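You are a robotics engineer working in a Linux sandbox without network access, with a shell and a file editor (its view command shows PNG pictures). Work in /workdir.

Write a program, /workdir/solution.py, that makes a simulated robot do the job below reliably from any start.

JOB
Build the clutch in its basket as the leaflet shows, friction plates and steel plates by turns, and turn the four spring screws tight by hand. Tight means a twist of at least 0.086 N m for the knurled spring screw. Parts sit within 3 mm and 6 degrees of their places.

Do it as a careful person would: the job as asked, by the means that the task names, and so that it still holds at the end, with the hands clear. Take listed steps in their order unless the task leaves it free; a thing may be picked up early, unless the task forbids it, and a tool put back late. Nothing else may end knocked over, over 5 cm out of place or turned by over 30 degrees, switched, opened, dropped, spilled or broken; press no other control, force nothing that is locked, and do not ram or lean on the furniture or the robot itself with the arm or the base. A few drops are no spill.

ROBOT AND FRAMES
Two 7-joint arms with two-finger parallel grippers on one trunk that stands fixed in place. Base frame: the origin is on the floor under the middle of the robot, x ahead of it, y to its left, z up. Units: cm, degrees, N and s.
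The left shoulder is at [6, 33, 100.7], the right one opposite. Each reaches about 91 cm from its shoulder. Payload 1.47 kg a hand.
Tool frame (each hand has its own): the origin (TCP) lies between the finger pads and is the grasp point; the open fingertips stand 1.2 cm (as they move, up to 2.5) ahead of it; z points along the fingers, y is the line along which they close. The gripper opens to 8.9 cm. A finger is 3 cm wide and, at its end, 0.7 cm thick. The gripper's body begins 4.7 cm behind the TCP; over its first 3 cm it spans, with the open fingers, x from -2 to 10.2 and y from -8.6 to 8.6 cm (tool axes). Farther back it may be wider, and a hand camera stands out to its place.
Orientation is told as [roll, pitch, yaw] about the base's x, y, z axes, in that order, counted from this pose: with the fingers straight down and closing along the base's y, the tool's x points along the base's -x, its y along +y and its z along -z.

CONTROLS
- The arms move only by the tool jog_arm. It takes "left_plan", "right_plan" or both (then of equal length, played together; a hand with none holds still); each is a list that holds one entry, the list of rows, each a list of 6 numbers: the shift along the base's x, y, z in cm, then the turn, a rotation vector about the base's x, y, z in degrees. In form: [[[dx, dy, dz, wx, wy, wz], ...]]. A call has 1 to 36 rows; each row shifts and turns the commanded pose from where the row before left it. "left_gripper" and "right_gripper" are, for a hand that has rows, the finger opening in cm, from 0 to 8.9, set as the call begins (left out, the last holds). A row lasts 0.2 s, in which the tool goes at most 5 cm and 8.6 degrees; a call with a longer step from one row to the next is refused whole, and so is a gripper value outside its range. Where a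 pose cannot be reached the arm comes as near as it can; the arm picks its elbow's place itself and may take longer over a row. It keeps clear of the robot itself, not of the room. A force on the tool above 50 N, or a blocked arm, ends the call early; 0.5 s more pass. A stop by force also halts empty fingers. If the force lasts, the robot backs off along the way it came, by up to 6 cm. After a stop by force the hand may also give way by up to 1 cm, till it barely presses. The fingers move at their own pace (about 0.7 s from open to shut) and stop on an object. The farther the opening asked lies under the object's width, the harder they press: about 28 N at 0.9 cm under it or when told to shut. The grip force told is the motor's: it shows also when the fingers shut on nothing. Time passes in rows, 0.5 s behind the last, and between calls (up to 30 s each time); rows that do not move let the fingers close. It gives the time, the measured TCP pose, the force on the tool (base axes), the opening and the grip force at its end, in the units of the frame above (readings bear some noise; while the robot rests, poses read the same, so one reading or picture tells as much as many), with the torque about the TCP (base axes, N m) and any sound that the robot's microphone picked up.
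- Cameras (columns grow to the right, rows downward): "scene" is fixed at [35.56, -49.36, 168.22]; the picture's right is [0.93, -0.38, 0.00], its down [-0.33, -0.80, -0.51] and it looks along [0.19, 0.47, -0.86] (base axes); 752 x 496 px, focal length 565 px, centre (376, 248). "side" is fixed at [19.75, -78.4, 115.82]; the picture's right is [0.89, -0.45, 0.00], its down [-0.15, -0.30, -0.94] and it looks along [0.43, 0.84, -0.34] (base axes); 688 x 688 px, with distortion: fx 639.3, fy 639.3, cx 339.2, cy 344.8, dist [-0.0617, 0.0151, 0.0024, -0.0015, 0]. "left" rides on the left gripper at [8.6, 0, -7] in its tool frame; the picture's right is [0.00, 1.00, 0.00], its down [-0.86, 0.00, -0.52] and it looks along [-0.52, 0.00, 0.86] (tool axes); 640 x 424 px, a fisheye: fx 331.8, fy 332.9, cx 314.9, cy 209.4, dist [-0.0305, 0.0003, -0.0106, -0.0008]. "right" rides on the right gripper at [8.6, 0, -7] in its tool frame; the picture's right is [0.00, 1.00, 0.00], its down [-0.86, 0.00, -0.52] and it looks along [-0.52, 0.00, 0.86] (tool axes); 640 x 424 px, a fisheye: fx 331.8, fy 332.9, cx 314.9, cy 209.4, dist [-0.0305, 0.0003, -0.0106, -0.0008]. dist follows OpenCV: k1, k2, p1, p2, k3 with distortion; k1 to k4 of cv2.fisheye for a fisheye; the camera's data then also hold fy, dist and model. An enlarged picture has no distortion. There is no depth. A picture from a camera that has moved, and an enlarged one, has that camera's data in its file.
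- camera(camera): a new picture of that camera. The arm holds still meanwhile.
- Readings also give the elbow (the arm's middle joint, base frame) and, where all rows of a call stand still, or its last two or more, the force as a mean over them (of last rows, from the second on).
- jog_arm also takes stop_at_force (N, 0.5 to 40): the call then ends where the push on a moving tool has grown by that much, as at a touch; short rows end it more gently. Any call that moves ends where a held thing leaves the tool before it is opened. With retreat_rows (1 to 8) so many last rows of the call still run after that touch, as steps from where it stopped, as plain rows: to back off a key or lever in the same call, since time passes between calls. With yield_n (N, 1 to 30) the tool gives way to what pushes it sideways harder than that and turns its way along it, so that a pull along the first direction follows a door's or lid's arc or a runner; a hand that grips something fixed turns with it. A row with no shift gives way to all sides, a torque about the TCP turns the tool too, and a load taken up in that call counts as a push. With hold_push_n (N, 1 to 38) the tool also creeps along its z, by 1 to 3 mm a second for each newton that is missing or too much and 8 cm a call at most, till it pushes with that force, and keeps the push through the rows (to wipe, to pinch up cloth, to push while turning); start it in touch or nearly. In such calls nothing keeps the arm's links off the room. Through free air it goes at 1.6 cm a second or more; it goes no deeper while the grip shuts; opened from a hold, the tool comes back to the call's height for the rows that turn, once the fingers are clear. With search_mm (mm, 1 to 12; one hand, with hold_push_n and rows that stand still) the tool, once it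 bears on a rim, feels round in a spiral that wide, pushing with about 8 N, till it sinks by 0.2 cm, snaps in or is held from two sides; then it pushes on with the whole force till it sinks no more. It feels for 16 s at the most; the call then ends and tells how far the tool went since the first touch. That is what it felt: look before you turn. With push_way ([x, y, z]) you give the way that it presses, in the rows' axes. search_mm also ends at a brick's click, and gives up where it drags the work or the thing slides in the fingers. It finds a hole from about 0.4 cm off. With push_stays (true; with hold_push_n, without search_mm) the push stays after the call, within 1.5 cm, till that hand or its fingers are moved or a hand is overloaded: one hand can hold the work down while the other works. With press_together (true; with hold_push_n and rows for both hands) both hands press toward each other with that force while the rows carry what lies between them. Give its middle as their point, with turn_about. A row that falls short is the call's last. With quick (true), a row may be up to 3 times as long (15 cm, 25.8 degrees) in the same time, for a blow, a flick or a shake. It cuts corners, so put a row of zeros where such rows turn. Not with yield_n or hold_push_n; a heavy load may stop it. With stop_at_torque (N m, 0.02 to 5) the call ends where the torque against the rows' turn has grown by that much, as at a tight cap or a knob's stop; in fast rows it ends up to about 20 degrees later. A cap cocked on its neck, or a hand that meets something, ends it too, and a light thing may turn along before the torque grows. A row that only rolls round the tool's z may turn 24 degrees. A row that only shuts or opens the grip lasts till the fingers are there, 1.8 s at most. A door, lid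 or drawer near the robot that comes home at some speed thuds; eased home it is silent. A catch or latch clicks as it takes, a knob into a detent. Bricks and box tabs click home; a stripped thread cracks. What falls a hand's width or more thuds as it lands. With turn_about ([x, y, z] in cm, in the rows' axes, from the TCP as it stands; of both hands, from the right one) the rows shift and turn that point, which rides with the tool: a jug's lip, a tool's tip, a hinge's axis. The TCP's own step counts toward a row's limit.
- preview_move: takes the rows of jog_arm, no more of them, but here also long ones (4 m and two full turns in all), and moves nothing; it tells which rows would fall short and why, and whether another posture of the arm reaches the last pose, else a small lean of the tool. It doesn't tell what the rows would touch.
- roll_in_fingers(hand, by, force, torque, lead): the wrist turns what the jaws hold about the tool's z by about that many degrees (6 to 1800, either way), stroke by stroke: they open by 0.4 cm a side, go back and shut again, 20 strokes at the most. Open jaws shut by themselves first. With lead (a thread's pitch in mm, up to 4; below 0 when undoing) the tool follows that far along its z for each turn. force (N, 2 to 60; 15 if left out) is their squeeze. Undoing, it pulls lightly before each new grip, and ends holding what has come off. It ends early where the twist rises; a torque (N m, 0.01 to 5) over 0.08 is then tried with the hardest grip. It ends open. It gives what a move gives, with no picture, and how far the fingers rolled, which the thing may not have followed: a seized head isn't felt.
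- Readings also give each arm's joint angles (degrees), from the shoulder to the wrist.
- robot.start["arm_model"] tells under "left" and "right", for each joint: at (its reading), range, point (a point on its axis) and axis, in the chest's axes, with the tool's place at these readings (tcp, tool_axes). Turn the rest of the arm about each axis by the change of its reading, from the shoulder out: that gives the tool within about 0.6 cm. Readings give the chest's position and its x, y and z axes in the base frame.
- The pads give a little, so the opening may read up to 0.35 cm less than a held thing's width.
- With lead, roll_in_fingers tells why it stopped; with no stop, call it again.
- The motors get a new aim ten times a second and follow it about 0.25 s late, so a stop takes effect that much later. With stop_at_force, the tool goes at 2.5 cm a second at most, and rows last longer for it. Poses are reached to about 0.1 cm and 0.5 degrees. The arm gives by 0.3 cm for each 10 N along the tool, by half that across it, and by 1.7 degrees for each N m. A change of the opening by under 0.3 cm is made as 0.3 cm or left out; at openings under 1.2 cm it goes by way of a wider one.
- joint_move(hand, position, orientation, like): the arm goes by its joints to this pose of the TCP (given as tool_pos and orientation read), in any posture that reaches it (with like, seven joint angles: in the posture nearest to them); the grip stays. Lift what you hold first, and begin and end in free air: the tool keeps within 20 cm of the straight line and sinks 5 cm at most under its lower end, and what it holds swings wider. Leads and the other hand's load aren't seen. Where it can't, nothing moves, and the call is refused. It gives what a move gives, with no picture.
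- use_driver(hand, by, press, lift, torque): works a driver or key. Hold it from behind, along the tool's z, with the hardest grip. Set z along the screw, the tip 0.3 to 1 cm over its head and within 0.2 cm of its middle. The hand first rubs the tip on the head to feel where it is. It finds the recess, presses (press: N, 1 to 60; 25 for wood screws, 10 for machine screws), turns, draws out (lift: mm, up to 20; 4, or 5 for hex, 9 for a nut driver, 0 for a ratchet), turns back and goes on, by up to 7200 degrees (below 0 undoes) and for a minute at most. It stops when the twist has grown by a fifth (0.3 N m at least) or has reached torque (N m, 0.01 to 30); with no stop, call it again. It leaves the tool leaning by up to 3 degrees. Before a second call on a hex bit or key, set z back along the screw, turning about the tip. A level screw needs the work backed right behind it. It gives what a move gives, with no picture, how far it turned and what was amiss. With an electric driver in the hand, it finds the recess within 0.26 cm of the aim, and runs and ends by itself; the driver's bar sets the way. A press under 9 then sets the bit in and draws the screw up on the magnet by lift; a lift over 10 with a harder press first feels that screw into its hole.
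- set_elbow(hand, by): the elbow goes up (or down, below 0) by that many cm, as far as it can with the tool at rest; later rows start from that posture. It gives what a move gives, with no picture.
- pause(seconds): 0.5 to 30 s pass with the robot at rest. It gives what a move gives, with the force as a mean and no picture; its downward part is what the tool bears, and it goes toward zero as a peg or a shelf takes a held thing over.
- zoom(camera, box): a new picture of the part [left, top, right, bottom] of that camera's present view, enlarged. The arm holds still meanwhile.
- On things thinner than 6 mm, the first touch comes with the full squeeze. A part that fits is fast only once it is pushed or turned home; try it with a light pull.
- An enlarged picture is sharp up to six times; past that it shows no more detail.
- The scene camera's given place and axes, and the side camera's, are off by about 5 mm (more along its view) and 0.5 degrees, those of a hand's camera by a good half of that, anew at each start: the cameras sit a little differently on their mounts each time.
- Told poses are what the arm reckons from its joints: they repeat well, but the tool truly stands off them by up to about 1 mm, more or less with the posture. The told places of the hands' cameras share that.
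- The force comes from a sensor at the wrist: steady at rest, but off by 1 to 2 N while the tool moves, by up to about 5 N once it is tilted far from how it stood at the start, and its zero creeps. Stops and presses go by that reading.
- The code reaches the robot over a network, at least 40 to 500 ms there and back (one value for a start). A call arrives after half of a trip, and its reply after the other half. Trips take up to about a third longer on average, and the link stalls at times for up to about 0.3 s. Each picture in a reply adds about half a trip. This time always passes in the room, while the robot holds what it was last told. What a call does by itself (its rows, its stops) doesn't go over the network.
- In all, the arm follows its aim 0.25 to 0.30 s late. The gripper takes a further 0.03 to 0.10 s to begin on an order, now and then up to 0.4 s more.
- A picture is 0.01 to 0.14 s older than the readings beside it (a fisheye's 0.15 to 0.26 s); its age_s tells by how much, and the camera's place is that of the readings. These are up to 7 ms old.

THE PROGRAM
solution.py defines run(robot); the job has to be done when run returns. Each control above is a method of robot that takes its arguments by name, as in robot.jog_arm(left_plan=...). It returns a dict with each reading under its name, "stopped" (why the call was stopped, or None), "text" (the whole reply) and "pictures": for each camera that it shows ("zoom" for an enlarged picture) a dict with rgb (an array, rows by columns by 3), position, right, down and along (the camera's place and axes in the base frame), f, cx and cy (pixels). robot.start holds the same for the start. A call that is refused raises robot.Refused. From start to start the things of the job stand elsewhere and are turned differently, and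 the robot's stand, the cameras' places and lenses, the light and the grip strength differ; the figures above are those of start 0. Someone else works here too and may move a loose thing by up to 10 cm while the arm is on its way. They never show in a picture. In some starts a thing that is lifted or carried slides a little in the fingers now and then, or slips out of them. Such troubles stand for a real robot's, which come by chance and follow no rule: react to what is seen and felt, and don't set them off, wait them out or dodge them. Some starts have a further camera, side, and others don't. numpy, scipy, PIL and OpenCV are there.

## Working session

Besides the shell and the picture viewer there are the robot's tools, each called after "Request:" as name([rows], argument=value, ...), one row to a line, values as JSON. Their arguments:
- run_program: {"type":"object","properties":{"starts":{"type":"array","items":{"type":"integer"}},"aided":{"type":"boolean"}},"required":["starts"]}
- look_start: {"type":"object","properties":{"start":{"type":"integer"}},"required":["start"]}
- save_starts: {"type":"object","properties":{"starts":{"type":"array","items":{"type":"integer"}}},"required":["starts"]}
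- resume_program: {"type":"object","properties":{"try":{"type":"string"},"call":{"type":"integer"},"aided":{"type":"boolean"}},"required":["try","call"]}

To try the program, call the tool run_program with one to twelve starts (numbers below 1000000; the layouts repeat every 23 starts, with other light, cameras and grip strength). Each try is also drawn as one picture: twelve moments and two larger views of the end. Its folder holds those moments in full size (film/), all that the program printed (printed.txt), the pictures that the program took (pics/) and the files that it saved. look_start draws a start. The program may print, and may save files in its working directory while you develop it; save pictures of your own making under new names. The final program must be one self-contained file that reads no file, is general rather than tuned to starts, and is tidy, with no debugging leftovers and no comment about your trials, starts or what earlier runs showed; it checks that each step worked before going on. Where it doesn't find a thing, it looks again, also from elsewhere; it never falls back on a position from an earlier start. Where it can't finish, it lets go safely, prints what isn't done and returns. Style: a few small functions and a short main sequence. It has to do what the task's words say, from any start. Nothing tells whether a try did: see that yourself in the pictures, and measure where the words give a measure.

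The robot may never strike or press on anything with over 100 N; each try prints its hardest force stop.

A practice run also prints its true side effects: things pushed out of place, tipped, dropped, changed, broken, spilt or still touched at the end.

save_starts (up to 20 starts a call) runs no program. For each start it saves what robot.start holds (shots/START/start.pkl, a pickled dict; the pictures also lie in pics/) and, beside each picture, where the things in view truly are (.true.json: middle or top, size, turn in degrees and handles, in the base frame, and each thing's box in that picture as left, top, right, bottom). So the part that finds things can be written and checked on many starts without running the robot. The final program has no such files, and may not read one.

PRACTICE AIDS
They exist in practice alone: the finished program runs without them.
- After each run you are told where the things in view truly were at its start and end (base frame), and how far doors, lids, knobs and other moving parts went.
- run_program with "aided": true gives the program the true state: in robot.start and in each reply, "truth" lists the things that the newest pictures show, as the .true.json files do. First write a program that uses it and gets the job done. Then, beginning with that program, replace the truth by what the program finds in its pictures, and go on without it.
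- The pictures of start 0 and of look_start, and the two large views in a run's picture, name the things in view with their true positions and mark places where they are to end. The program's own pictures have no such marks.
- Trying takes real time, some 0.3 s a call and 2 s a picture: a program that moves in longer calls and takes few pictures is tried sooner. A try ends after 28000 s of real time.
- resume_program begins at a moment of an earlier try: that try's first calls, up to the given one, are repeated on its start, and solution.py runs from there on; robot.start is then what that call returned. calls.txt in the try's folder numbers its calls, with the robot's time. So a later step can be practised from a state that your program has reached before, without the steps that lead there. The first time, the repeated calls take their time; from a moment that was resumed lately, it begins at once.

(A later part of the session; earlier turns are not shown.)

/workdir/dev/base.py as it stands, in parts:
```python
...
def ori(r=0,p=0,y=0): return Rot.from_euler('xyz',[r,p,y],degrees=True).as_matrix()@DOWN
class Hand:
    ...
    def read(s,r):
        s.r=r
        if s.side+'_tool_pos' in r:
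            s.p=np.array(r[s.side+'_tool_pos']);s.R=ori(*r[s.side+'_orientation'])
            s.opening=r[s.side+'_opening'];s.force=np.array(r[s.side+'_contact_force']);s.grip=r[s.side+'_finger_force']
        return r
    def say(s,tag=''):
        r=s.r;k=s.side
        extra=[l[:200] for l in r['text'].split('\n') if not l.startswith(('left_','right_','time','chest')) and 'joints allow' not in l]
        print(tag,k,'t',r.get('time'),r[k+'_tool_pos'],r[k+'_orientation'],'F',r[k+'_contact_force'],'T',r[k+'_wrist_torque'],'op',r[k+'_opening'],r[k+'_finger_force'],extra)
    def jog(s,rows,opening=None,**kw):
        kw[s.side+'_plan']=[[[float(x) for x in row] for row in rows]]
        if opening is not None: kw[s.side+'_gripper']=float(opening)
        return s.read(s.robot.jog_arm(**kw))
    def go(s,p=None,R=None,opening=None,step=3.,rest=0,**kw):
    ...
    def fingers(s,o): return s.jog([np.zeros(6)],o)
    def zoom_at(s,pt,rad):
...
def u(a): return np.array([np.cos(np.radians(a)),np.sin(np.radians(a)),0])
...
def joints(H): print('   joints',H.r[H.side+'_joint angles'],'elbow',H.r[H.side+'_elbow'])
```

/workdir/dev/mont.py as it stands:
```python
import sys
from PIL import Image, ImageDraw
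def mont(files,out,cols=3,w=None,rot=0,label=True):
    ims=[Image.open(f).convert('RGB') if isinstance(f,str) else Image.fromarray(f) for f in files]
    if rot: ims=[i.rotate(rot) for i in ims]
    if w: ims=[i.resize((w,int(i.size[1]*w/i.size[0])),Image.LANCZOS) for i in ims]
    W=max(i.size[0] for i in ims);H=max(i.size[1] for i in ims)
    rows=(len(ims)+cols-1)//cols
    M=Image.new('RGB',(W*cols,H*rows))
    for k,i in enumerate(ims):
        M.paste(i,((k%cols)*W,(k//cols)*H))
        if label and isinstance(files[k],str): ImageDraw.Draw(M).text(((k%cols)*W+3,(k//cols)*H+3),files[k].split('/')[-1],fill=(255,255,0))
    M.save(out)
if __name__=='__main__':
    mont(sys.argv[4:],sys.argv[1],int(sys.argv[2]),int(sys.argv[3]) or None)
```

Request:
resume_program(try="009_start0", call=129, aided=true)

```text
start 0: the program ran to its end; ended at 418 s after 38 calls; force stops 0; side effects: none; picture: runs/010_start0/film.png
truly, at the start (base frame, cm): brown friction plate middle [54.0, 25.2, 75.5], turned -90.0 degrees; plain steel plate middle [53.5, -17.6, 75.5], turned -80.0 degrees; brown friction plate middle [54.0, 40.6, 75.5], turned -72.0 degrees; plain steel plate middle [53.4, -32.6, 75.5], turned -58.0 degrees; brown friction plate middle [69.5, 25.2, 75.5], turned -54.0 degrees; red pressure plate middle [65.3, 47.3, 75.9], turned 125.0 degrees; clutch spring middle [50.9, -2.7, 75.1], turned -34.0 degrees; clutch spring middle [64.1, -22.2, 75.1], turned 165.0 degrees; clutch spring middle [66.3, -27.8, 75.1], turned 68.0 degrees; clutch spring middle [63.6, -33.6, 75.1], turned -62.0 degrees; knurled spring screw middle [64.0, -9.2, 75.0], turned 67.0 degrees; knurled spring screw middle [74.3, -19.3, 76.0], turned -89.0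 degrees; knurled spring screw middle [82.6, -24.8, 75.0], turned 51.0 degrees; knurled spring screw middle [84.9, -20.3, 75.0], turned -17.0 degrees; wooden plate rest middle [53.4, -25.1, 74.7], turned -91.0 degrees; wooden plate rest middle [54.0, 32.9, 74.7], turned -90.0 degrees
truly, at the end (base frame, cm): brown friction plate middle [64.0, 4.0, 77.7], turned -90.0 degrees; brown friction plate middle [64.0, 3.9, 78.2], turned -90.0 degrees; plain steel plate middle [63.9, 4.0, 78.4], turned -60.0 degrees; brown friction plate middle [64.0, 4.0, 78.6], turned -45.0 degrees; red pressure plate middle [64.0, 3.9, 79.8], turned 90.0 degrees; clutch spring middle [62.1, 2.1, 80.7], turned -35.0 degrees; clutch spring middle [65.9, 2.0, 80.7], turned 168.0 degrees; clutch spring middle [62.1, 5.9, 80.7], turned 68.0 degrees; clutch spring middle [63.6, -33.6, 75.1], turned -62.0 degrees; knurled spring screw middle [65.8, 1.9, 82.2], turned -89.0 degrees; knurled spring screw middle [62.1, 2.1, 81.6], turned -68.0 degrees; knurled spring screw middle [82.6, -24.8, 75.0], turned 51.0 degrees; knurled spring screw middle [84.9, -20.3, 75.0], turned -17.0 degrees; wooden plate rest middle [54.0, 32.9, 74.7], turned -90.0 degrees; drilled screw block middle [74.3, -21.5, 75.1], turned -89.0 degrees; leaflet middle [89.1, 6.4, 87.3], turned -89.0 degrees
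{'name': 'knurled spring screw', 'centre': [64.0, -9.2, 75.0], 'size': [2.0, 2.0, 2.7], 'yaw': 67.0, 'tilt': 99, 'foot_top_z': [73.9, 76.2]}
flange right t 366.1 [64.05, -8.95, 76.95] [-0.4, -0.9, -113.0] F [-0.1, -0.5, 0.5] T [0.06, -0.07, -0.01] op 1.98 27.9 []
     [([63.9, -9.3, 77.9], 107.0, 99)]
lay right t 375.6 [64.01, -13.98, 76.95] [-0.2, -1.1, 90.4] F [-0.2, -0.1, 0.0] T [0.04, -0.03, 0.0] op 1.98 28.0 []
     [([63.9, -13.7, 75.0], -81.0, 99)]
   joints [31.4, 36.3, -17.0, 91.1, 13.6, 54.2, 99.8] elbow [25.1, -23.1, 121.3]
{'name': 'knurled spring screw', 'centre': [63.9, -13.7, 75.0], 'size': [2.0, 2.0, 2.7], 'yaw': -81.0, 'tilt': 99, 'foot_top_z': [73.8, 76.3]}
   joints [-25.0, 54.4, 35.0, 88.6, 30.3, 57.2, -119.3] elbow [31.11, -41.41, 114.19]
at right t 393.1 [64.11, -15.01, 77.0] [-0.2, 53.9, -81.0] F [0.3, 0.3, -0.4] T [0.07, -0.09, 0.0] op 2.85 0.1 []
flange right t 394.4 [64.11, -15.01, 77.02] [-0.1, 53.9, -81.4] F [0.1, 0.5, -0.5] T [0.06, -0.1, -0.01] op 2.01 27.8 []
     [([64.0, -13.7, 75.1], -74.0, 99)]
     [([64.0, -13.7, 78.0], -75.0, 99)]
   joints [30.0, 30.5, -16.5, 86.0, 9.3, 65.0, 111.7] elbow [23.4, -24.71, 123.42]
   joints [15.7, 33.1, 5.8, 93.7, 56.2, 42.9, 80.8] elbow [25.5, -27.0, 122.39]
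over right t 408.8 [65.53, 0.1, 86.22] [-0.4, -45.1, 80.2] F [0.3, 0.1, -0.6] T [0.09, -0.08, 0.0] op 2.01 27.7 []
     [([65.9, 2.1, 85.2], -101.0, 9)]
over right t 410.5 [65.55, 0.15, 84.15] [0.2, -44.7, 80.1] F [0.1, 0.3, -0.7] T [0.08, -0.1, -0.02] op 2.01 28.1 []
     [([65.9, 2.2, 83.1], -101.0, 9)]
   joints [15.0, 39.0, 7.5, 93.3, 59.3, 39.5, 74.8] elbow [27.49, -26.5, 120.19]
in right t 413.4 [65.56, 0.15, 83.84] [0.2, -44.8, 80.1] F [0.4, 0.7, 0.2] T [0.09, -0.12, -0.03] op 2.01 27.8 ["stopped in row 11 (right hand): the force on the tool changed by as much as was asked; the commanded pose now lies on the row's line, as far along as the tool got"]
     [([65.9, 2.2, 82.8], -101.0, 9)]
     [([65.8, 1.9, 82.2], -89.0, 12)]
```

```bash
cd /workdir; D=$(ls -d runs/* | tail -1); cut -c1-170 $D/printed.txt; Z=($(ls $D/pics/*zoom.png)); echo ${#Z[@]}; python3 dev/mont.py /tmp/a.png 4 420 ${Z[1]} ${Z[@]: -7}
```

```text
{'name': 'knurled spring screw', 'centre': [64.0, -9.2, 75.0], 'size': [2.0, 2.0, 2.7], 'yaw': 67.0, 'tilt': 99, 'foot_top_z': [73.9, 76.2]}
flange right t 366.1 [64.05, -8.95, 76.95] [-0.4, -0.9, -113.0] F [-0.1, -0.5, 0.5] T [0.06, -0.07, -0.01] op 1.98 27.9 []
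     [([63.9, -9.3, 77.9], 107.0, 99)]
lay right t 375.6 [64.01, -13.98, 76.95] [-0.2, -1.1, 90.4] F [-0.2, -0.1, 0.0] T [0.04, -0.03, 0.0] op 1.98 28.0 []
     [([63.9, -13.7, 75.0], -81.0, 99)]
   joints [31.4, 36.3, -17.0, 91.1, 13.6, 54.2, 99.8] elbow [25.1, -23.1, 121.3]
{'name': 'knurled spring screw', 'centre': [63.9, -13.7, 75.0], 'size': [2.0, 2.0, 2.7], 'yaw': -81.0, 'tilt': 99, 'foot_top_z': [73.8, 76.3]}
   joints [-25.0, 54.4, 35.0, 88.6, 30.3, 57.2, -119.3] elbow [31.11, -41.41, 114.19]
at right t 393.1 [64.11, -15.01, 77.0] [-0.2, 53.9, -81.0] F [0.3, 0.3, -0.4] T [0.07, -0.09, 0.0] op 2.85 0.1 []
flange right t 394.4 [64.11, -15.01, 77.02] [-0.1, 53.9, -81.4] F [0.1, 0.5, -0.5] T [0.06, -0.1, -0.01] op 2.01 27.8 []
     [([64.0, -13.7, 75.1], -74.0, 99)]
     [([64.0, -13.7, 78.0], -75.0, 99)]
   joints [30.0, 30.5, -16.5, 86.0, 9.3, 65.0, 111.7] elbow [23.4, -24.71, 123.42]
   joints [15.7, 33.1, 5.8, 93.7, 56.2, 42.9, 80.8] elbow [25.5, -27.0, 122.39]
over right t 408.8 [65.53, 0.1, 86.22] [-0.4, -45.1, 80.2] F [0.3, 0.1, -0.6] T [0.09, -0.08, 0.0] op 2.01 27.7 []
     [([65.9, 2.1, 85.2], -101.0, 9)]
over right t 410.5 [65.55, 0.15, 84.15] [0.2, -44.7, 80.1] F [0.1, 0.3, -0.7] T [0.08, -0.1, -0.02] op 2.01 28.1 []
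     [([65.9, 2.2, 83.1], -101.0, 9)]
   joints [15.0, 39.0, 7.5, 93.3, 59.3, 39.5, 74.8] elbow [27.49, -26.5, 120.19]
in right t 413.4 [65.56, 0.15, 83.84] [0.2, -44.8, 80.1] F [0.4, 0.7, 0.2] T [0.09, -0.12, -0.03] op 2.01 27.8 ["stopped in row 11 (right hand): the force on the tool cha
     [([65.9, 2.2, 82.8], -101.0, 9)]
     [([65.8, 1.9, 82.2], -89.0, 12)]
11
```

View /tmp/a.png

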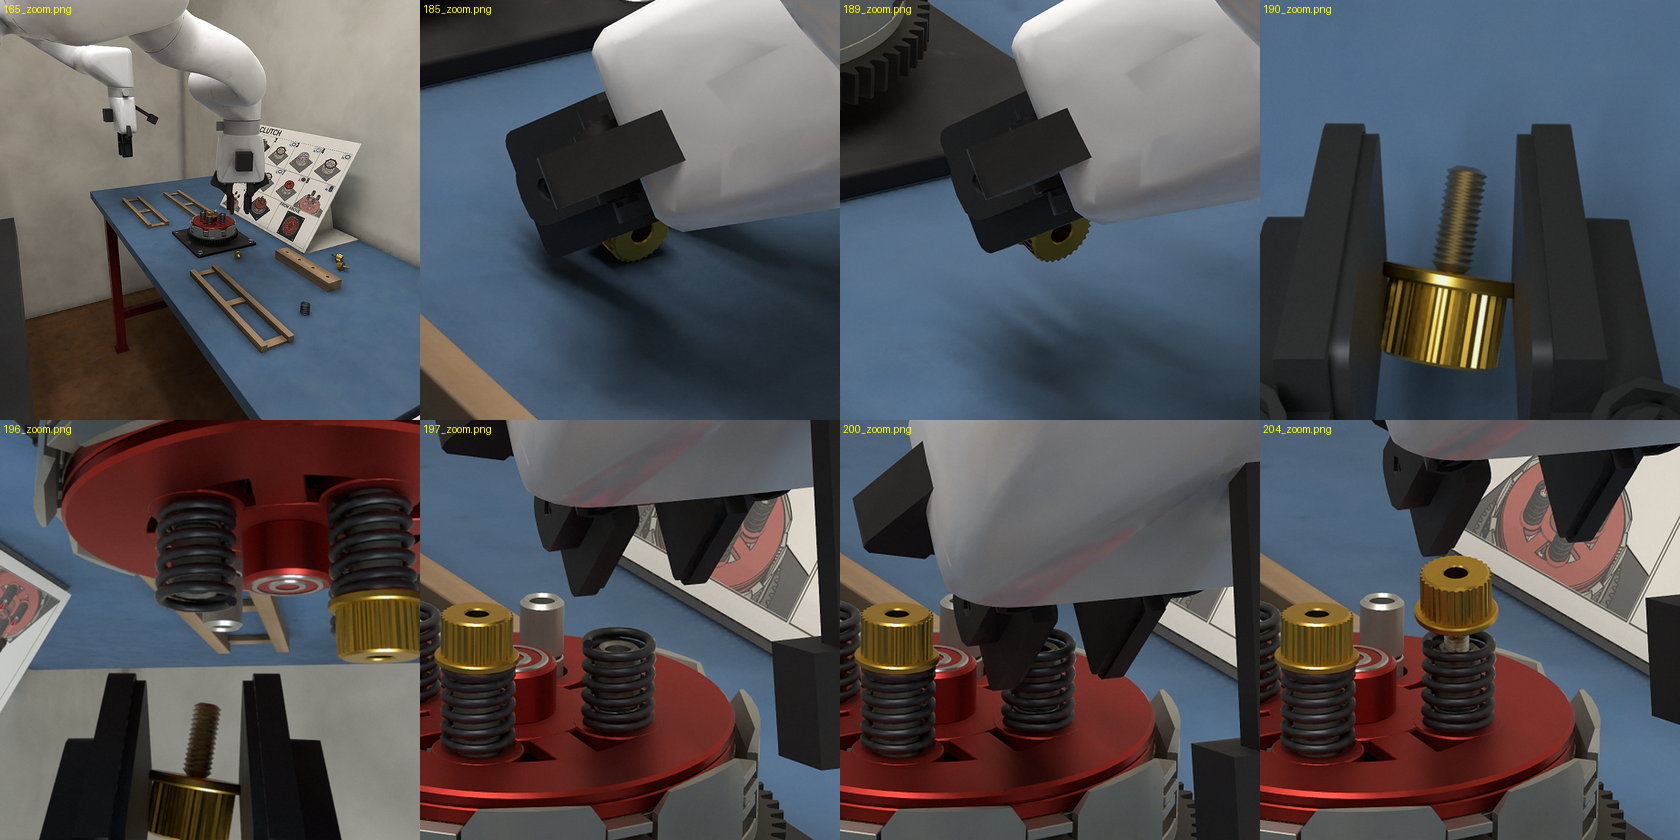

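```bash
cd /workdir
tail -1 runs/010_start0/calls.txt; cat > dev/e5.py <<'E'
B=np.array([64.0,4.1,0])
def run(robot):
    L=Hand(robot,'left');R=Hand(robot,'right')
    def scr(near): print('    ',[(t['centre'],t['yaw'],t['tilt']) for t in robot.pause(seconds=.5)['truth'] if 'screw' in t['name'] and np.hypot(*(np.array(t['centre'])-near)[:2])<1.5])
    P=B+u(315)*2.67
    R.go(R.p+[-5,-15,10],ori(0,0,100));R.go([50,-30,95],ori(0,0,150))
    G=ori(0,0,90)
    L.go(P+Z*92,ori(0,0,180));L.go(P+Z*88,G,opening=2.8,rest=2);L.zoom_at(P+Z*82,4);L.go(P+Z*85.3,G,rest=2);L.say();scr(P)
    for k in range(6):
        L.read(robot.roll_in_fingers(hand='left',by=1800,force=15,torque=.1,lead=1.));L.say('roll');scr(P)
        if 'twist' in L.r['text']: break
    joints(L)
    L.go(L.p,ori(0,0,200));L.fingers(0);L.say('grip');scr(P)
    for k in range(16):
        L.jog([[0,0,0,0,0,-2 if k<8 else -5]]+[[0]*6]*3);L.say('turn');scr(P)
E
cat dev/base.py dev/side0.py dev/e5.py > solution.py
```

```text
167 417.9 s zoom
```

Request:
resume_program(try="010_start0", call=167, aided=true)

```text
start 0: the program ran to its end; ended at 635 s after 48 calls; force stops 0; side effects: cl screw1 is still touched; picture: runs/011_start0/film.png
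truly, at the start (base frame, cm): brown friction plate middle [54.0, 25.2, 75.5], turned -90.0 degrees; plain steel plate middle [53.5, -17.6, 75.5], turned -80.0 degrees; brown friction plate middle [54.0, 40.6, 75.5], turned -72.0 degrees; plain steel plate middle [53.4, -32.6, 75.5], turned -58.0 degrees; brown friction plate middle [69.5, 25.2, 75.5], turned -54.0 degrees; red pressure plate middle [65.3, 47.3, 75.9], turned 125.0 degrees; clutch spring middle [50.9, -2.7, 75.1], turned -34.0 degrees; clutch spring middle [64.1, -22.2, 75.1], turned 165.0 degrees; clutch spring middle [66.3, -27.8, 75.1], turned 68.0 degrees; clutch spring middle [63.6, -33.6, 75.1], turned -62.0 degrees; knurled spring screw middle [64.0, -9.2, 75.0], turned 67.0 degrees; knurled spring screw middle [74.3, -19.3, 76.0], turned -89.0 degrees; knurled spring screw middle [82.6, -24.8, 75.0], turned 51.0 degrees; knurled spring screw middle [84.9, -20.3, 75.0], turned -17.0 degrees; wooden plate rest middle [53.4, -25.1, 74.7], turned -91.0 degrees; wooden plate rest middle [54.0, 32.9, 74.7], turned -90.0 degrees
truly, at the end (base frame, cm): brown friction plate middle [64.0, 4.0, 77.7], turned -90.0 degrees; brown friction plate middle [64.0, 3.9, 78.2], turned -90.0 degrees; brown friction plate middle [64.0, 4.0, 78.6], turned -45.0 degrees; red pressure plate middle [64.1, 4.0, 79.8], turned 90.0 degrees; clutch spring middle [62.2, 2.1, 80.7], turned -35.0 degrees; clutch spring middle [66.0, 2.1, 80.7], turned 166.0 degrees; clutch spring middle [62.2, 6.0, 80.7], turned 68.0 degrees; clutch spring middle [63.6, -33.6, 75.1], turned -62.0 degrees; knurled spring screw middle [65.9, 2.1, 81.6], turned 116.0 degrees; knurled spring screw middle [62.1, 2.1, 81.6], turned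 -68.0 degrees; knurled spring screw middle [82.6, -24.8, 75.0], turned 51.0 degrees; knurled spring screw middle [84.9, -20.3, 75.0], turned -17.0 degrees; wooden plate rest middle [53.4, -25.1, 74.7], turned -91.0 degrees; leaflet middle [89.1, 6.4, 87.3], turned -89.0 degrees; drilled screw block middle [74.3, -21.5, 75.1], turned -89.0 degrees; wooden plate rest middle [69.5, 32.9, 74.7], turned -90.0 degrees
-0.6, 0.4, 0.3] T [0.05, -0.02, -0.01] op 1.63 28.6 []
     [([65.9, 2.1, 81.6], 156.0, 0)]
turn left t 594.5 [65.9, 2.1, 84.73] [0.1, -0.2, -161.9] F [-0.5, 0.1, -0.3] T [0.09, -0.06, 0.05] op 1.63 28.1 []
     [([65.9, 2.1, 81.6], 154.0, 0)]
turn left t 597.2 [65.9, 2.1, 84.73] [0.1, -0.2, -163.9] F [0.1, 0.0, 0.0] T [0.07, 0.0, 0.05] op 1.63 27.6 []
     [([65.9, 2.1, 81.6], 152.0, 0)]
turn left t 599.8 [65.9, 2.1, 84.73] [0.0, -0.2, -165.8] F [-0.1, 0.0, 0.3] T [0.02, -0.04, 0.07] op 1.63 28.1 []
     [([65.9, 2.1, 81.6], 150.0, 0)]
turn left t 602.4 [65.9, 2.1, 84.73] [0.0, -0.2, -167.6] F [-0.4, -0.2, 0.2] T [0.04, -0.02, 0.06] op 1.63 28.2 []
     [([65.9, 2.1, 81.6], 149.0, 0)]
turn left t 605.1 [65.9, 2.1, 84.73] [0.0, -0.2, -169.6] F [-0.1, -0.4, 0.2] T [0.04, 0.0, 0.07] op 1.63 28.1 []
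     [([65.9, 2.1, 81.6], 147.0, 0)]
turn left t 607.7 [65.9, 2.1, 84.73] [0.0, -0.2, -171.6] F [-0.2, -0.4, 0.3] T [0.05, -0.02, 0.06] op 1.63 27.8 []
     [([65.9, 2.1, 81.6], 145.0, 0)]
turn left t 610.3 [65.9, 2.1, 84.73] [0.0, -0.2, -173.7] F [0.2, -0.5, 0.2] T [0.05, 0.0, 0.08] op 1.63 27.8 []
     [([65.9, 2.1, 81.6], 143.0, 0)]
turn left t 613.0 [65.9, 2.1, 84.73] [0.0, -0.2, -175.7] F [-0.2, -0.5, 0.2] T [0.1, -0.02, 0.07] op 1.63 27.6 []
     [([65.9, 2.1, 81.6], 141.0, 0)]
turn left t 615.6 [65.9, 2.1, 84.73] [-0.1, -0.1, 179.3] F [0.4, 0.0, 0.5] T [0.0, 0.07, 0.07] op 1.63 28.0 []
     [([65.9, 2.1, 81.6], 136.0, 0)]
turn left t 618.3 [65.9, 2.1, 84.72] [-0.1, -0.1, 174.2] F [0.2, -0.2, -0.2] T [0.05, 0.02, 0.08] op 1.63 28.4 []
     [([65.9, 2.1, 81.6], 132.0, 0)]
turn left t 620.9 [65.9, 2.1, 84.72] [-0.1, -0.1, 169.3] F [-0.3, -0.5, 0.1] T [0.1, -0.09, 0.09] op 1.63 27.8 []
     [([65.9, 2.1, 81.6], 128.0, 0)]
turn left t 623.6 [65.9, 2.1, 84.72] [-0.2, -0.1, 164.4] F [0.6, -0.5, -0.1] T [0.07, -0.07, 0.07] op 1.67 28.3 []
     [([65.9, 2.1, 81.6], 123.0, 0)]
turn left t 626.2 [65.9, 2.1, 84.72] [-0.2, -0.1, 159.2] F [0.7, -0.6, -0.1] T [0.03, 0.05, 0.11] op 1.67 27.8 []
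     [([65.9, 2.1, 81.6], 119.0, 0)]
turn left t 628.8 [65.91, 2.1, 84.72] [-0.2, 0.0, 154.5] F [0.3, -0.7, 0.0] T [0.1, 0.02, 0.08] op 1.67 28.4 []
     [([65.9, 2.1, 81.6], 117.0, 0)]
turn left t 631.5 [65.91, 2.1, 84.72] [-0.2, -0.1, 149.5] F [0.7, -0.7, 0.1] T [0.05, 0.06, 0.09] op 1.67 28.0 []
     [([65.9, 2.1, 81.6], 116.0, 0)]
turn left t 634.1 [65.91, 2.11, 84.72] [0.1, 0.0, 144.2] F [0.5, -0.5, 0.2] T [0.09, -0.02, 0.0] op 1.67 27.9 []
     [([65.9, 2.1, 81.6], 116.0, 0)]
```

```bash
cd /workdir; D=$(ls -d runs/* | tail -1); cut -c1-220 $D/printed.txt | paste - - | head -8; cp -r $D/pics keep/011
```

```text
 left t 430.7 [65.93, 2.25, 85.3] [0.1, -0.2, 89.8] F [-0.5, -0.2, -0.1] T [0.04, -0.08, 0.0] op 2.93 0.2 []	     [([66.2, 2.2, 82.2], -103.0, 16)]
roll left t 491.4 [65.87, 2.09, 85.05] [0.6, 0.2, -20.9] F [0.1, -0.2, -0.1] T [0.03, 0.02, 0.0] op 2.55 0.0 ['fingers rolled: 1010.0', 'strokes: 7']	     [([65.9, 2.1, 82.0], -31.0, 0)]
roll left t 560.8 [65.89, 2.06, 84.75] [1.2, -0.2, -21.7] F [0.2, 0.0, 0.0] T [0.01, 0.02, 0.0] op 2.55 0.0 ['fingers rolled: 1080.0', 'strokes: 7']	     [([65.9, 2.1, 81.7], -36.0, 0)]
roll left t 585.1 [65.9, 2.07, 84.74] [0.1, -1.1, 50.9] F [0.0, -0.4, 0.1] T [0.06, -0.01, 0.01] op 2.51 0.0 ['fingers rolled: 132.0', 'strokes: 3', 'stopped: the twist at the wrist rose to the torque asked for']	     [([65.9, 2.1, 81.6], 156.0, 0)]
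   joints [15.2, 50.1, 21.0, 65.4, -18.6, 67.5, -92.8] elbow [30.2, 24.5, 115.69]	grip left t 591.9 [65.9, 2.1, 84.73] [0.1, -0.2, -159.9] F [-0.6, 0.4, 0.3] T [0.05, -0.02, -0.01] op 1.63 28.6 []
     [([65.9, 2.1, 81.6], 156.0, 0)]	turn left t 594.5 [65.9, 2.1, 84.73] [0.1, -0.2, -161.9] F [-0.5, 0.1, -0.3] T [0.09, -0.06, 0.05] op 1.63 28.1 []
     [([65.9, 2.1, 81.6], 154.0, 0)]	turn left t 597.2 [65.9, 2.1, 84.73] [0.1, -0.2, -163.9] F [0.1, 0.0, 0.0] T [0.07, 0.0, 0.05] op 1.63 27.6 []
     [([65.9, 2.1, 81.6], 152.0, 0)]	turn left t 599.8 [65.9, 2.1, 84.73] [0.0, -0.2, -165.8] F [-0.1, 0.0, 0.3] T [0.02, -0.04, 0.07] op 1.63 28.1 []
```

```bash
cd /workdir
grep -n "roll" -A1 runs/011_start0/calls.txt | tail -3; cat > dev/e5.py <<'E'
B=np.array([64.0,4.1,0])
def run(robot):
    L=Hand(robot,'left')
    def scr(near): print('    ',[(t['centre'],t['yaw'],t['tilt']) for t in L.r['truth'] if 'screw' in t['name'] and np.hypot(*(np.array(t['centre'])-near)[:2])<1.5])
    P=B+u(315)*2.67
    L.go(L.p,ori(0,0,250),rest=2);L.fingers(0);L.say('grip');scr(P)
    for tq in (.05,.07,.09,.11,.14,.17,.2,.25,.3):
        L.jog([[0,0,0,0,0,-1]]*25,stop_at_torque=tq);L.say(tq);scr(P)
        L.fingers(2.5);L.fingers(0)
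    L.fingers(2.6);L.go(L.p+Z*3);P=B+u(225)*2.67
    L.go(P+Z*87.7,ori(0,0,180),rest=2);L.go(P+Z*84.75,rest=2);scr(P)
    for tq in (.12,.15,.2,.3):
        L.read(robot.roll_in_fingers(hand='left',by=120,force=15,torque=tq,lead=1.));L.say(tq);scr(P)
E
cat dev/base.py dev/side0.py dev/e5.py > solution.py
```

```text
178-178 562.0 s pause
179:179 585.1 s roll_in_fingers
180-180 586.3 s pause
```

Request:
resume_program(try="011_start0", call=180, aided=true)

```text
start 0: the program ran to its end; ended at 651 s after 37 calls; force stops 0; side effects: cl screw2 is still touched; picture: runs/012_start0/film.png
truly, at the start (base frame, cm): brown friction plate middle [54.0, 25.2, 75.5], turned -90.0 degrees; plain steel plate middle [53.5, -17.6, 75.5], turned -80.0 degrees; brown friction plate middle [54.0, 40.6, 75.5], turned -72.0 degrees; plain steel plate middle [53.4, -32.6, 75.5], turned -58.0 degrees; brown friction plate middle [69.5, 25.2, 75.5], turned -54.0 degrees; red pressure plate middle [65.3, 47.3, 75.9], turned 125.0 degrees; clutch spring middle [50.9, -2.7, 75.1], turned -34.0 degrees; clutch spring middle [64.1, -22.2, 75.1], turned 165.0 degrees; clutch spring middle [66.3, -27.8, 75.1], turned 68.0 degrees; clutch spring middle [63.6, -33.6, 75.1], turned -62.0 degrees; knurled spring screw middle [64.0, -9.2, 75.0], turned 67.0 degrees; knurled spring screw middle [74.3, -19.3, 76.0], turned -89.0 degrees; knurled spring screw middle [82.6, -24.8, 75.0], turned 51.0 degrees; knurled spring screw middle [84.9, -20.3, 75.0], turned -17.0 degrees; wooden plate rest middle [53.4, -25.1, 74.7], turned -91.0 degrees; wooden plate rest middle [54.0, 32.9, 74.7], turned -90.0 degrees
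truly, at the end (base frame, cm): brown friction plate middle [64.0, 4.0, 77.7], turned -90.0 degrees; brown friction plate middle [64.0, 3.9, 78.2], turned -90.0 degrees; brown friction plate middle [64.0, 4.0, 78.6], turned -45.0 degrees; red pressure plate middle [64.0, 4.0, 79.8], turned 90.0 degrees; clutch spring middle [62.2, 2.1, 80.7], turned -35.0 degrees; clutch spring middle [65.9, 2.0, 80.7], turned 168.0 degrees; clutch spring middle [62.1, 6.0, 80.7], turned 68.0 degrees; clutch spring middle [63.6, -33.6, 75.1], turned -62.0 degrees; knurled spring screw middle [65.9, 2.1, 81.6], turned 154.0 degrees; knurled spring screw middle [62.1, 2.1, 81.6], turned -67.0 degrees; knurled spring screw middle [82.6, -24.8, 75.0], turned 51.0 degrees; knurled spring screw middle [84.9, -20.3, 75.0], turned -17.0 degrees; wooden plate rest middle [53.4, -25.1, 74.7], turned -91.0 degrees; leaflet middle [89.1, 6.4, 87.3], turned -89.0 degrees; drilled screw block middle [74.3, -21.5, 75.1], turned -89.0 degrees; wooden plate rest middle [69.5, 32.9, 74.7], turned -90.0 degrees
56.0, 0)]
0.11 left t 610.9 [65.47, 2.7, 84.71] [-0.3, -3.8, -52.3] F [-4.2, -28.5, 0.9] T [-0.54, 0.11, -0.07] op 1.67 27.5 []
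     [([65.9, 2.1, 81.6], 155.0, 0)]
0.14 left t 614.7 [65.44, 2.73, 84.72] [0.0, -3.4, -52.4] F [-2.3, -18.5, -0.1] T [-0.38, 0.16, -0.03] op 1.67 28.1 ['left hand out of reach, approached as far as the arm can: row 1 (row 1: joint 7 at its end (1 is at the shoulder); short by 0.8 cm and 0.0 degrees)']
     [([65.9, 2.1, 81.6], 155.0, 0)]
0.17 left t 618.6 [65.44, 2.72, 84.72] [0.1, -3.1, -52.5] F [-0.4, -11.5, 0.0] T [-0.23, 0.13, 0.03] op 1.67 28.0 ['left hand out of reach, approached as far as the arm can: row 1 (row 1: joint 7 at its end (1 is at the shoulder); short by 0.6 cm and 0.0 degrees)']
     [([65.9, 2.1, 81.6], 155.0, 0)]
0.2 left t 622.2 [65.44, 2.7, 84.73] [0.6, -2.8, -52.7] F [2.1, -7.3, -0.2] T [-0.17, -0.05, -0.06] op 1.67 27.8 ['left hand out of reach, approached as far as the arm can: row 1 (row 1: joint 7 at its end (1 is at the shoulder); short by 0.4 cm and 1.0 degrees)']
     [([65.9, 2.1, 81.6], 155.0, 0)]
0.25 left t 630.5 [65.02, 3.33, 84.73] [0.1, -4.6, -53.7] F [-0.8, -28.0, 0.4] T [-0.57, 0.05, -0.19] op 1.67 27.9 []
     [([65.9, 2.1, 81.6], 154.0, 0)]
0.3 left t 634.4 [65.01, 3.32, 84.74] [0.3, -4.2, -53.8] F [1.5, -18.9, 0.2] T [-0.39, 0.09, -0.09] op 1.67 27.8 ['left hand out of reach, approached as far as the arm can: row 1 (row 1: joint 7 at its end (1 is at the shoulder); short by 0.8 cm and 0.0 degrees)']
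     [([65.9, 2.1, 81.6], 154.0, 0)]
     [([62.1, 2.1, 81.6], -68.0, 0)]
0.12 left t 644.6 [62.36, 2.42, 85.46] [1.2, -3.0, -52.4] F [0.0, -0.1, 0.2] T [0.05, 0.05, 0.0] op 0.0 22.9 ['fingers rolled: 0.0', 'strokes: 0', 'stopped: the jaws are shut, and hold nothing']
     [([62.1, 2.1, 81.6], -67.0, 0)]
0.15 left t 646.8 [62.37, 2.42, 85.47] [1.2, -3.0, -52.4] F [0.2, -0.7, -0.3] T [0.11, 0.02, 0.01] op 0.0 23.1 ['fingers rolled: 0.0', 'strokes: 0', 'stopped: the jaws are shut, and hold nothing']
     [([62.1, 2.1, 81.6], -67.0, 0)]
0.2 left t 649.0 [62.37, 2.42, 85.47] [1.2, -3.0, -52.4] F [0.1, -0.3, -0.1] T [0.05, 0.03, 0.01] op 0.0 22.0 ['fingers rolled: 0.0', 'strokes: 0', 'stopped: the jaws are shut, and hold nothing']
     [([62.1, 2.1, 81.6], -67.0, 0)]
0.3 left t 651.1 [62.37, 2.42, 85.47] [1.2, -3.0, -52.4] F [0.3, -0.3, 0.1] T [0.06, 0.05, 0.01] op 0.0 22.4 ['fingers rolled: 0.0', 'strokes: 0', 'stopped: the jaws are shut, and hold nothing']
     [([62.1, 2.1, 81.6], -67.0, 0)]
```

```bash
cd /workdir; D=$(ls -d runs/* | tail -1); sed 's/the commanded pose.*//' $D/printed.txt | paste - - | head -12
```

```text
grip left t 591.2 [65.9, 2.07, 84.72] [0.4, -0.2, -49.9] F [0.2, 0.2, 0.1] T [-0.01, 0.06, 0.01] op 1.67 27.1 []	     [([65.9, 2.1, 81.6], 156.0, 0)]
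0.05 left t 592.1 [65.9, 2.07, 84.72] [0.4, -0.2, -50.1] F [0.4, 0.2, 0.5] T [-0.03, 0.01, -0.02] op 1.67 28.0 ['stopped in row 2 (left hand): the torque grew by the amount asked; 	     [([65.9, 2.1, 81.6], 156.0, 0)]
0.07 left t 596.4 [65.9, 2.08, 84.72] [0.4, -0.6, -50.4] F [-0.1, -0.3, 0.1] T [-0.03, -0.01, -0.04] op 1.67 28.1 ['stopped in row 4 (left hand): the torque grew by the amount asked; 	     [([65.9, 2.1, 81.6], 156.0, 0)]
0.09 left t 601.8 [65.86, 2.11, 84.72] [0.6, -1.5, -50.8] F [0.4, -0.5, 0.0] T [0.08, -0.06, 0.0] op 1.67 28.1 ['stopped in row 9 (left hand): the torque grew by the amount asked; 	     [([65.9, 2.1, 81.6], 156.0, 0)]
0.11 left t 610.9 [65.47, 2.7, 84.71] [-0.3, -3.8, -52.3] F [-4.2, -28.5, 0.9] T [-0.54, 0.11, -0.07] op 1.67 27.5 []	     [([65.9, 2.1, 81.6], 155.0, 0)]
0.14 left t 614.7 [65.44, 2.73, 84.72] [0.0, -3.4, -52.4] F [-2.3, -18.5, -0.1] T [-0.38, 0.16, -0.03] op 1.67 28.1 ['left hand out of reach, approached as far as the arm can: row 1 (row 1: joint 7 at its end (1 is at the shoulder); short by 0.8 cm and 0.0 degrees)']	     [([65.9, 2.1, 81.6], 155.0, 0)]
0.17 left t 618.6 [65.44, 2.72, 84.72] [0.1, -3.1, -52.5] F [-0.4, -11.5, 0.0] T [-0.23, 0.13, 0.03] op 1.67 28.0 ['left hand out of reach, approached as far as the arm can: row 1 (row 1: joint 7 at its end (1 is at the shoulder); short by 0.6 cm and 0.0 degrees)']	     [([65.9, 2.1, 81.6], 155.0, 0)]
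0.2 left t 622.2 [65.44, 2.7, 84.73] [0.6, -2.8, -52.7] F [2.1, -7.3, -0.2] T [-0.17, -0.05, -0.06] op 1.67 27.8 ['left hand out of reach, approached as far as the arm can: row 1 (row 1: joint 7 at its end (1 is at the shoulder); short by 0.4 cm and 1.0 degrees)']	     [([65.9, 2.1, 81.6], 155.0, 0)]
0.25 left t 630.5 [65.02, 3.33, 84.73] [0.1, -4.6, -53.7] F [-0.8, -28.0, 0.4] T [-0.57, 0.05, -0.19] op 1.67 27.9 []	     [([65.9, 2.1, 81.6], 154.0, 0)]
0.3 left t 634.4 [65.01, 3.32, 84.74] [0.3, -4.2, -53.8] F [1.5, -18.9, 0.2] T [-0.39, 0.09, -0.09] op 1.67 27.8 ['left hand out of reach, approached as far as the arm can: row 1 (row 1: joint 7 at its end (1 is at the shoulder); short by 0.8 cm and 0.0 degrees)']	     [([65.9, 2.1, 81.6], 154.0, 0)]
     [([62.1, 2.1, 81.6], -68.0, 0)]	0.12 left t 644.6 [62.36, 2.42, 85.46] [1.2, -3.0, -52.4] F [0.0, -0.1, 0.2] T [0.05, 0.05, 0.0] op 0.0 22.9 ['fingers rolled: 0.0', 'strokes: 0', 'stopped: the jaws are shut, and hold nothing']
     [([62.1, 2.1, 81.6], -67.0, 0)]	0.15 left t 646.8 [62.37, 2.42, 85.47] [1.2, -3.0, -52.4] F [0.2, -0.7, -0.3] T [0.11, 0.02, 0.01] op 0.0 23.1 ['fingers rolled: 0.0', 'strokes: 0', 'stopped: the jaws are shut, and hold nothing']
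```

```bash
cd /workdir; sed -i 's/L.go(L.p,ori(0,0,250),rest=2);/L.go(L.p,ori(0,0,150));L.go(L.p,ori(0,0,250),rest=2);/' dev/e5.py; sed -i 's/^def run(robot):/def run(robot):\n    import sys/' dev/e5.py; sed -i "s/extra=\[l\[:200\] for/extra=[l[:85] for/" dev/base.py; cat dev/base.py dev/side0.py dev/e5.py > solution.py
```

```text
(no output)
```

Request:
resume_program(try="011_start0", call=180, aided=true)

```text
start 0: the program ran to its end; ended at 706 s after 38 calls; force stops 0; side effects: none; picture: runs/013_start0/film.png
truly, at the start (base frame, cm): brown friction plate middle [54.0, 25.2, 75.5], turned -90.0 degrees; plain steel plate middle [53.5, -17.6, 75.5], turned -80.0 degrees; brown friction plate middle [54.0, 40.6, 75.5], turned -72.0 degrees; plain steel plate middle [53.4, -32.6, 75.5], turned -58.0 degrees; brown friction plate middle [69.5, 25.2, 75.5], turned -54.0 degrees; red pressure plate middle [65.3, 47.3, 75.9], turned 125.0 degrees; clutch spring middle [50.9, -2.7, 75.1], turned -34.0 degrees; clutch spring middle [64.1, -22.2, 75.1], turned 165.0 degrees; clutch spring middle [66.3, -27.8, 75.1], turned 68.0 degrees; clutch spring middle [63.6, -33.6, 75.1], turned -62.0 degrees; knurled spring screw middle [64.0, -9.2, 75.0], turned 67.0 degrees; knurled spring screw middle [74.3, -19.3, 76.0], turned -89.0 degrees; knurled spring screw middle [82.6, -24.8, 75.0], turned 51.0 degrees; knurled spring screw middle [84.9, -20.3, 75.0], turned -17.0 degrees; wooden plate rest middle [53.4, -25.1, 74.7], turned -91.0 degrees; wooden plate rest middle [54.0, 32.9, 74.7], turned -90.0 degrees
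truly, at the end (base frame, cm): brown friction plate middle [64.0, 4.0, 77.7], turned -90.0 degrees; brown friction plate middle [64.0, 3.9, 78.2], turned -90.0 degrees; plain steel plate middle [63.9, 4.0, 78.4], turned -60.0 degrees; brown friction plate middle [64.0, 4.0, 78.6], turned -45.0 degrees; red pressure plate middle [64.1, 4.0, 79.8], turned 90.0 degrees; clutch spring middle [62.2, 2.1, 80.7], turned -36.0 degrees; clutch spring middle [66.0, 2.1, 80.7], turned 165.0 degrees; clutch spring middle [62.1, 6.0, 80.7], turned 68.0 degrees; clutch spring middle [63.6, -33.6, 75.1], turned -62.0 degrees; knurled spring screw middle [65.9, 2.1, 81.6], turned 114.0 degrees; knurled spring screw middle [62.1, 2.1, 81.6], turned -138.0 degrees; knurled spring screw middle [82.6, -24.8, 75.0], turned 51.0 degrees; knurled spring screw middle [84.9, -20.3, 75.0], turned -17.0 degrees; wooden plate rest middle [53.4, -25.1, 74.7], turned -91.0 degrees; leaflet middle [89.1, 6.4, 87.3], turned -89.0 degrees; drilled screw block middle [74.3, -21.5, 75.1], turned -89.0 degrees
28.0 ['stopped in row 2 (left hand): the torque grew by the amount asked; the commanded pose']
     [([65.9, 2.1, 81.6], 156.0, 0)]
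0.09 left t 602.4 [65.9, 2.07, 84.73] [0.1, 0.0, -111.2] F [1.0, -0.3, 0.1] T [0.03, 0.0, -0.08] op 1.67 28.5 ['stopped in row 2 (left hand): the torque grew by the amount asked; the commanded pose']
     [([65.9, 2.1, 81.6], 155.0, 0)]
0.11 left t 605.7 [65.9, 2.07, 84.72] [0.1, 0.0, -111.3] F [0.0, -0.1, 0.1] T [0.08, 0.05, -0.07] op 1.67 28.1 ['stopped in row 3 (left hand): the torque grew by the amount asked; the commanded pose']
     [([65.9, 2.1, 81.6], 155.0, 0)]
0.14 left t 610.1 [65.9, 2.07, 84.73] [0.2, 0.0, -114.7] F [0.4, -0.8, 0.1] T [0.14, -0.01, 0.0] op 1.67 27.7 ['stopped in row 4 (left hand): the torque grew by the amount asked; the commanded pose']
     [([65.9, 2.1, 81.6], 151.0, 0)]
0.17 left t 620.6 [65.92, 2.11, 84.72] [0.3, 0.1, -139.3] F [0.3, 0.9, 0.7] T [0.11, -0.01, 0.09] op 1.67 27.8 []
     [([65.9, 2.1, 81.6], 137.0, 0)]
0.2 left t 630.9 [65.9, 2.09, 84.71] [0.0, 0.2, -158.9] F [0.7, -0.1, 0.1] T [0.0, 0.06, -0.06] op 1.63 27.8 ['stopped in row 21 (left hand): the torque grew by the amount asked; the commanded pos']
     [([65.9, 2.1, 81.6], 129.0, 0)]
0.25 left t 641.2 [65.89, 2.09, 84.7] [-0.1, 0.2, 176.6] F [0.2, 0.0, 0.0] T [0.02, 0.01, 0.11] op 1.67 28.3 []
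     [([65.9, 2.1, 81.6], 117.0, 0)]
0.3 left t 651.9 [65.91, 2.09, 84.7] [-0.1, 0.3, 151.7] F [0.3, -0.7, -0.1] T [0.05, -0.02, 0.09] op 1.67 27.7 []
     [([65.9, 2.1, 81.6], 114.0, 0)]
     [([62.1, 2.1, 81.6], -68.0, 0)]
0.12 left t 672.3 [62.08, 2.12, 84.74] [0.2, -0.3, 175.0] F [0.0, -0.3, 0.3] T [0.06, 0.0, 0.0] op 2.51 0.0 ['fingers rolled: 37.0', 'strokes: 2', 'stopped: the twist at the wrist rose to the torque asked for']
     [([62.1, 2.1, 81.6], -110.0, 0)]
0.15 left t 684.2 [62.09, 2.12, 84.74] [0.2, -0.3, 163.5] F [0.2, -0.7, 0.3] T [0.11, 0.02, 0.0] op 2.51 0.0 ['fingers rolled: 1.0', 'strokes: 2', 'stopped: the twist at the wrist rose to the torque asked for']
     [([62.1, 2.1, 81.6], -122.0, 0)]
0.2 left t 695.8 [62.1, 2.12, 84.74] [0.1, -0.3, 152.7] F [0.0, -0.4, 0.4] T [0.05, -0.01, 0.02] op 2.51 0.1 ['fingers rolled: 1.0', 'strokes: 2', 'stopped: the twist at the wrist rose to the torque asked for']
     [([62.1, 2.1, 81.6], -131.0, 0)]
0.3 left t 706.3 [62.11, 2.11, 84.74] [0.2, 0.4, 32.9] F [0.1, -0.3, 0.4] T [0.06, 0.01, 0.01] op 2.51 0.1 ['fingers rolled: 120.0', 'strokes: 2']
     [([62.1, 2.1, 81.6], -138.0, 0)]
```

```bash
cd /workdir; D=$(ls -d runs/* | tail -1); cat $D/printed.txt | paste - - | head -5
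```

```text
grip left t 594.4 [65.9, 2.06, 84.73] [0.1, 0.0, -110.2] F [0.2, -0.5, 0.2] T [0.07, 0.03, -0.01] op 1.67 28.0 []	     [([65.9, 2.1, 81.6], 156.0, 0)]
0.05 left t 595.4 [65.9, 2.07, 84.73] [0.1, 0.0, -110.5] F [1.1, -0.4, 0.0] T [-0.02, -0.06, -0.07] op 1.67 28.4 ['stopped in row 2 (left hand): the torque grew by the amount asked; the commanded pose']	     [([65.9, 2.1, 81.6], 156.0, 0)]
0.07 left t 599.1 [65.9, 2.07, 84.73] [0.1, 0.0, -110.6] F [0.7, -0.5, 0.0] T [0.05, 0.01, -0.07] op 1.67 28.0 ['stopped in row 2 (left hand): the torque grew by the amount asked; the commanded pose']	     [([65.9, 2.1, 81.6], 156.0, 0)]
0.09 left t 602.4 [65.9, 2.07, 84.73] [0.1, 0.0, -111.2] F [1.0, -0.3, 0.1] T [0.03, 0.0, -0.08] op 1.67 28.5 ['stopped in row 2 (left hand): the torque grew by the amount asked; the commanded pose']	     [([65.9, 2.1, 81.6], 155.0, 0)]
0.11 left t 605.7 [65.9, 2.07, 84.72] [0.1, 0.0, -111.3] F [0.0, -0.1, 0.1] T [0.08, 0.05, -0.07] op 1.67 28.1 ['stopped in row 3 (left hand): the torque grew by the amount asked; the commanded pose']	     [([65.9, 2.1, 81.6], 155.0, 0)]
```

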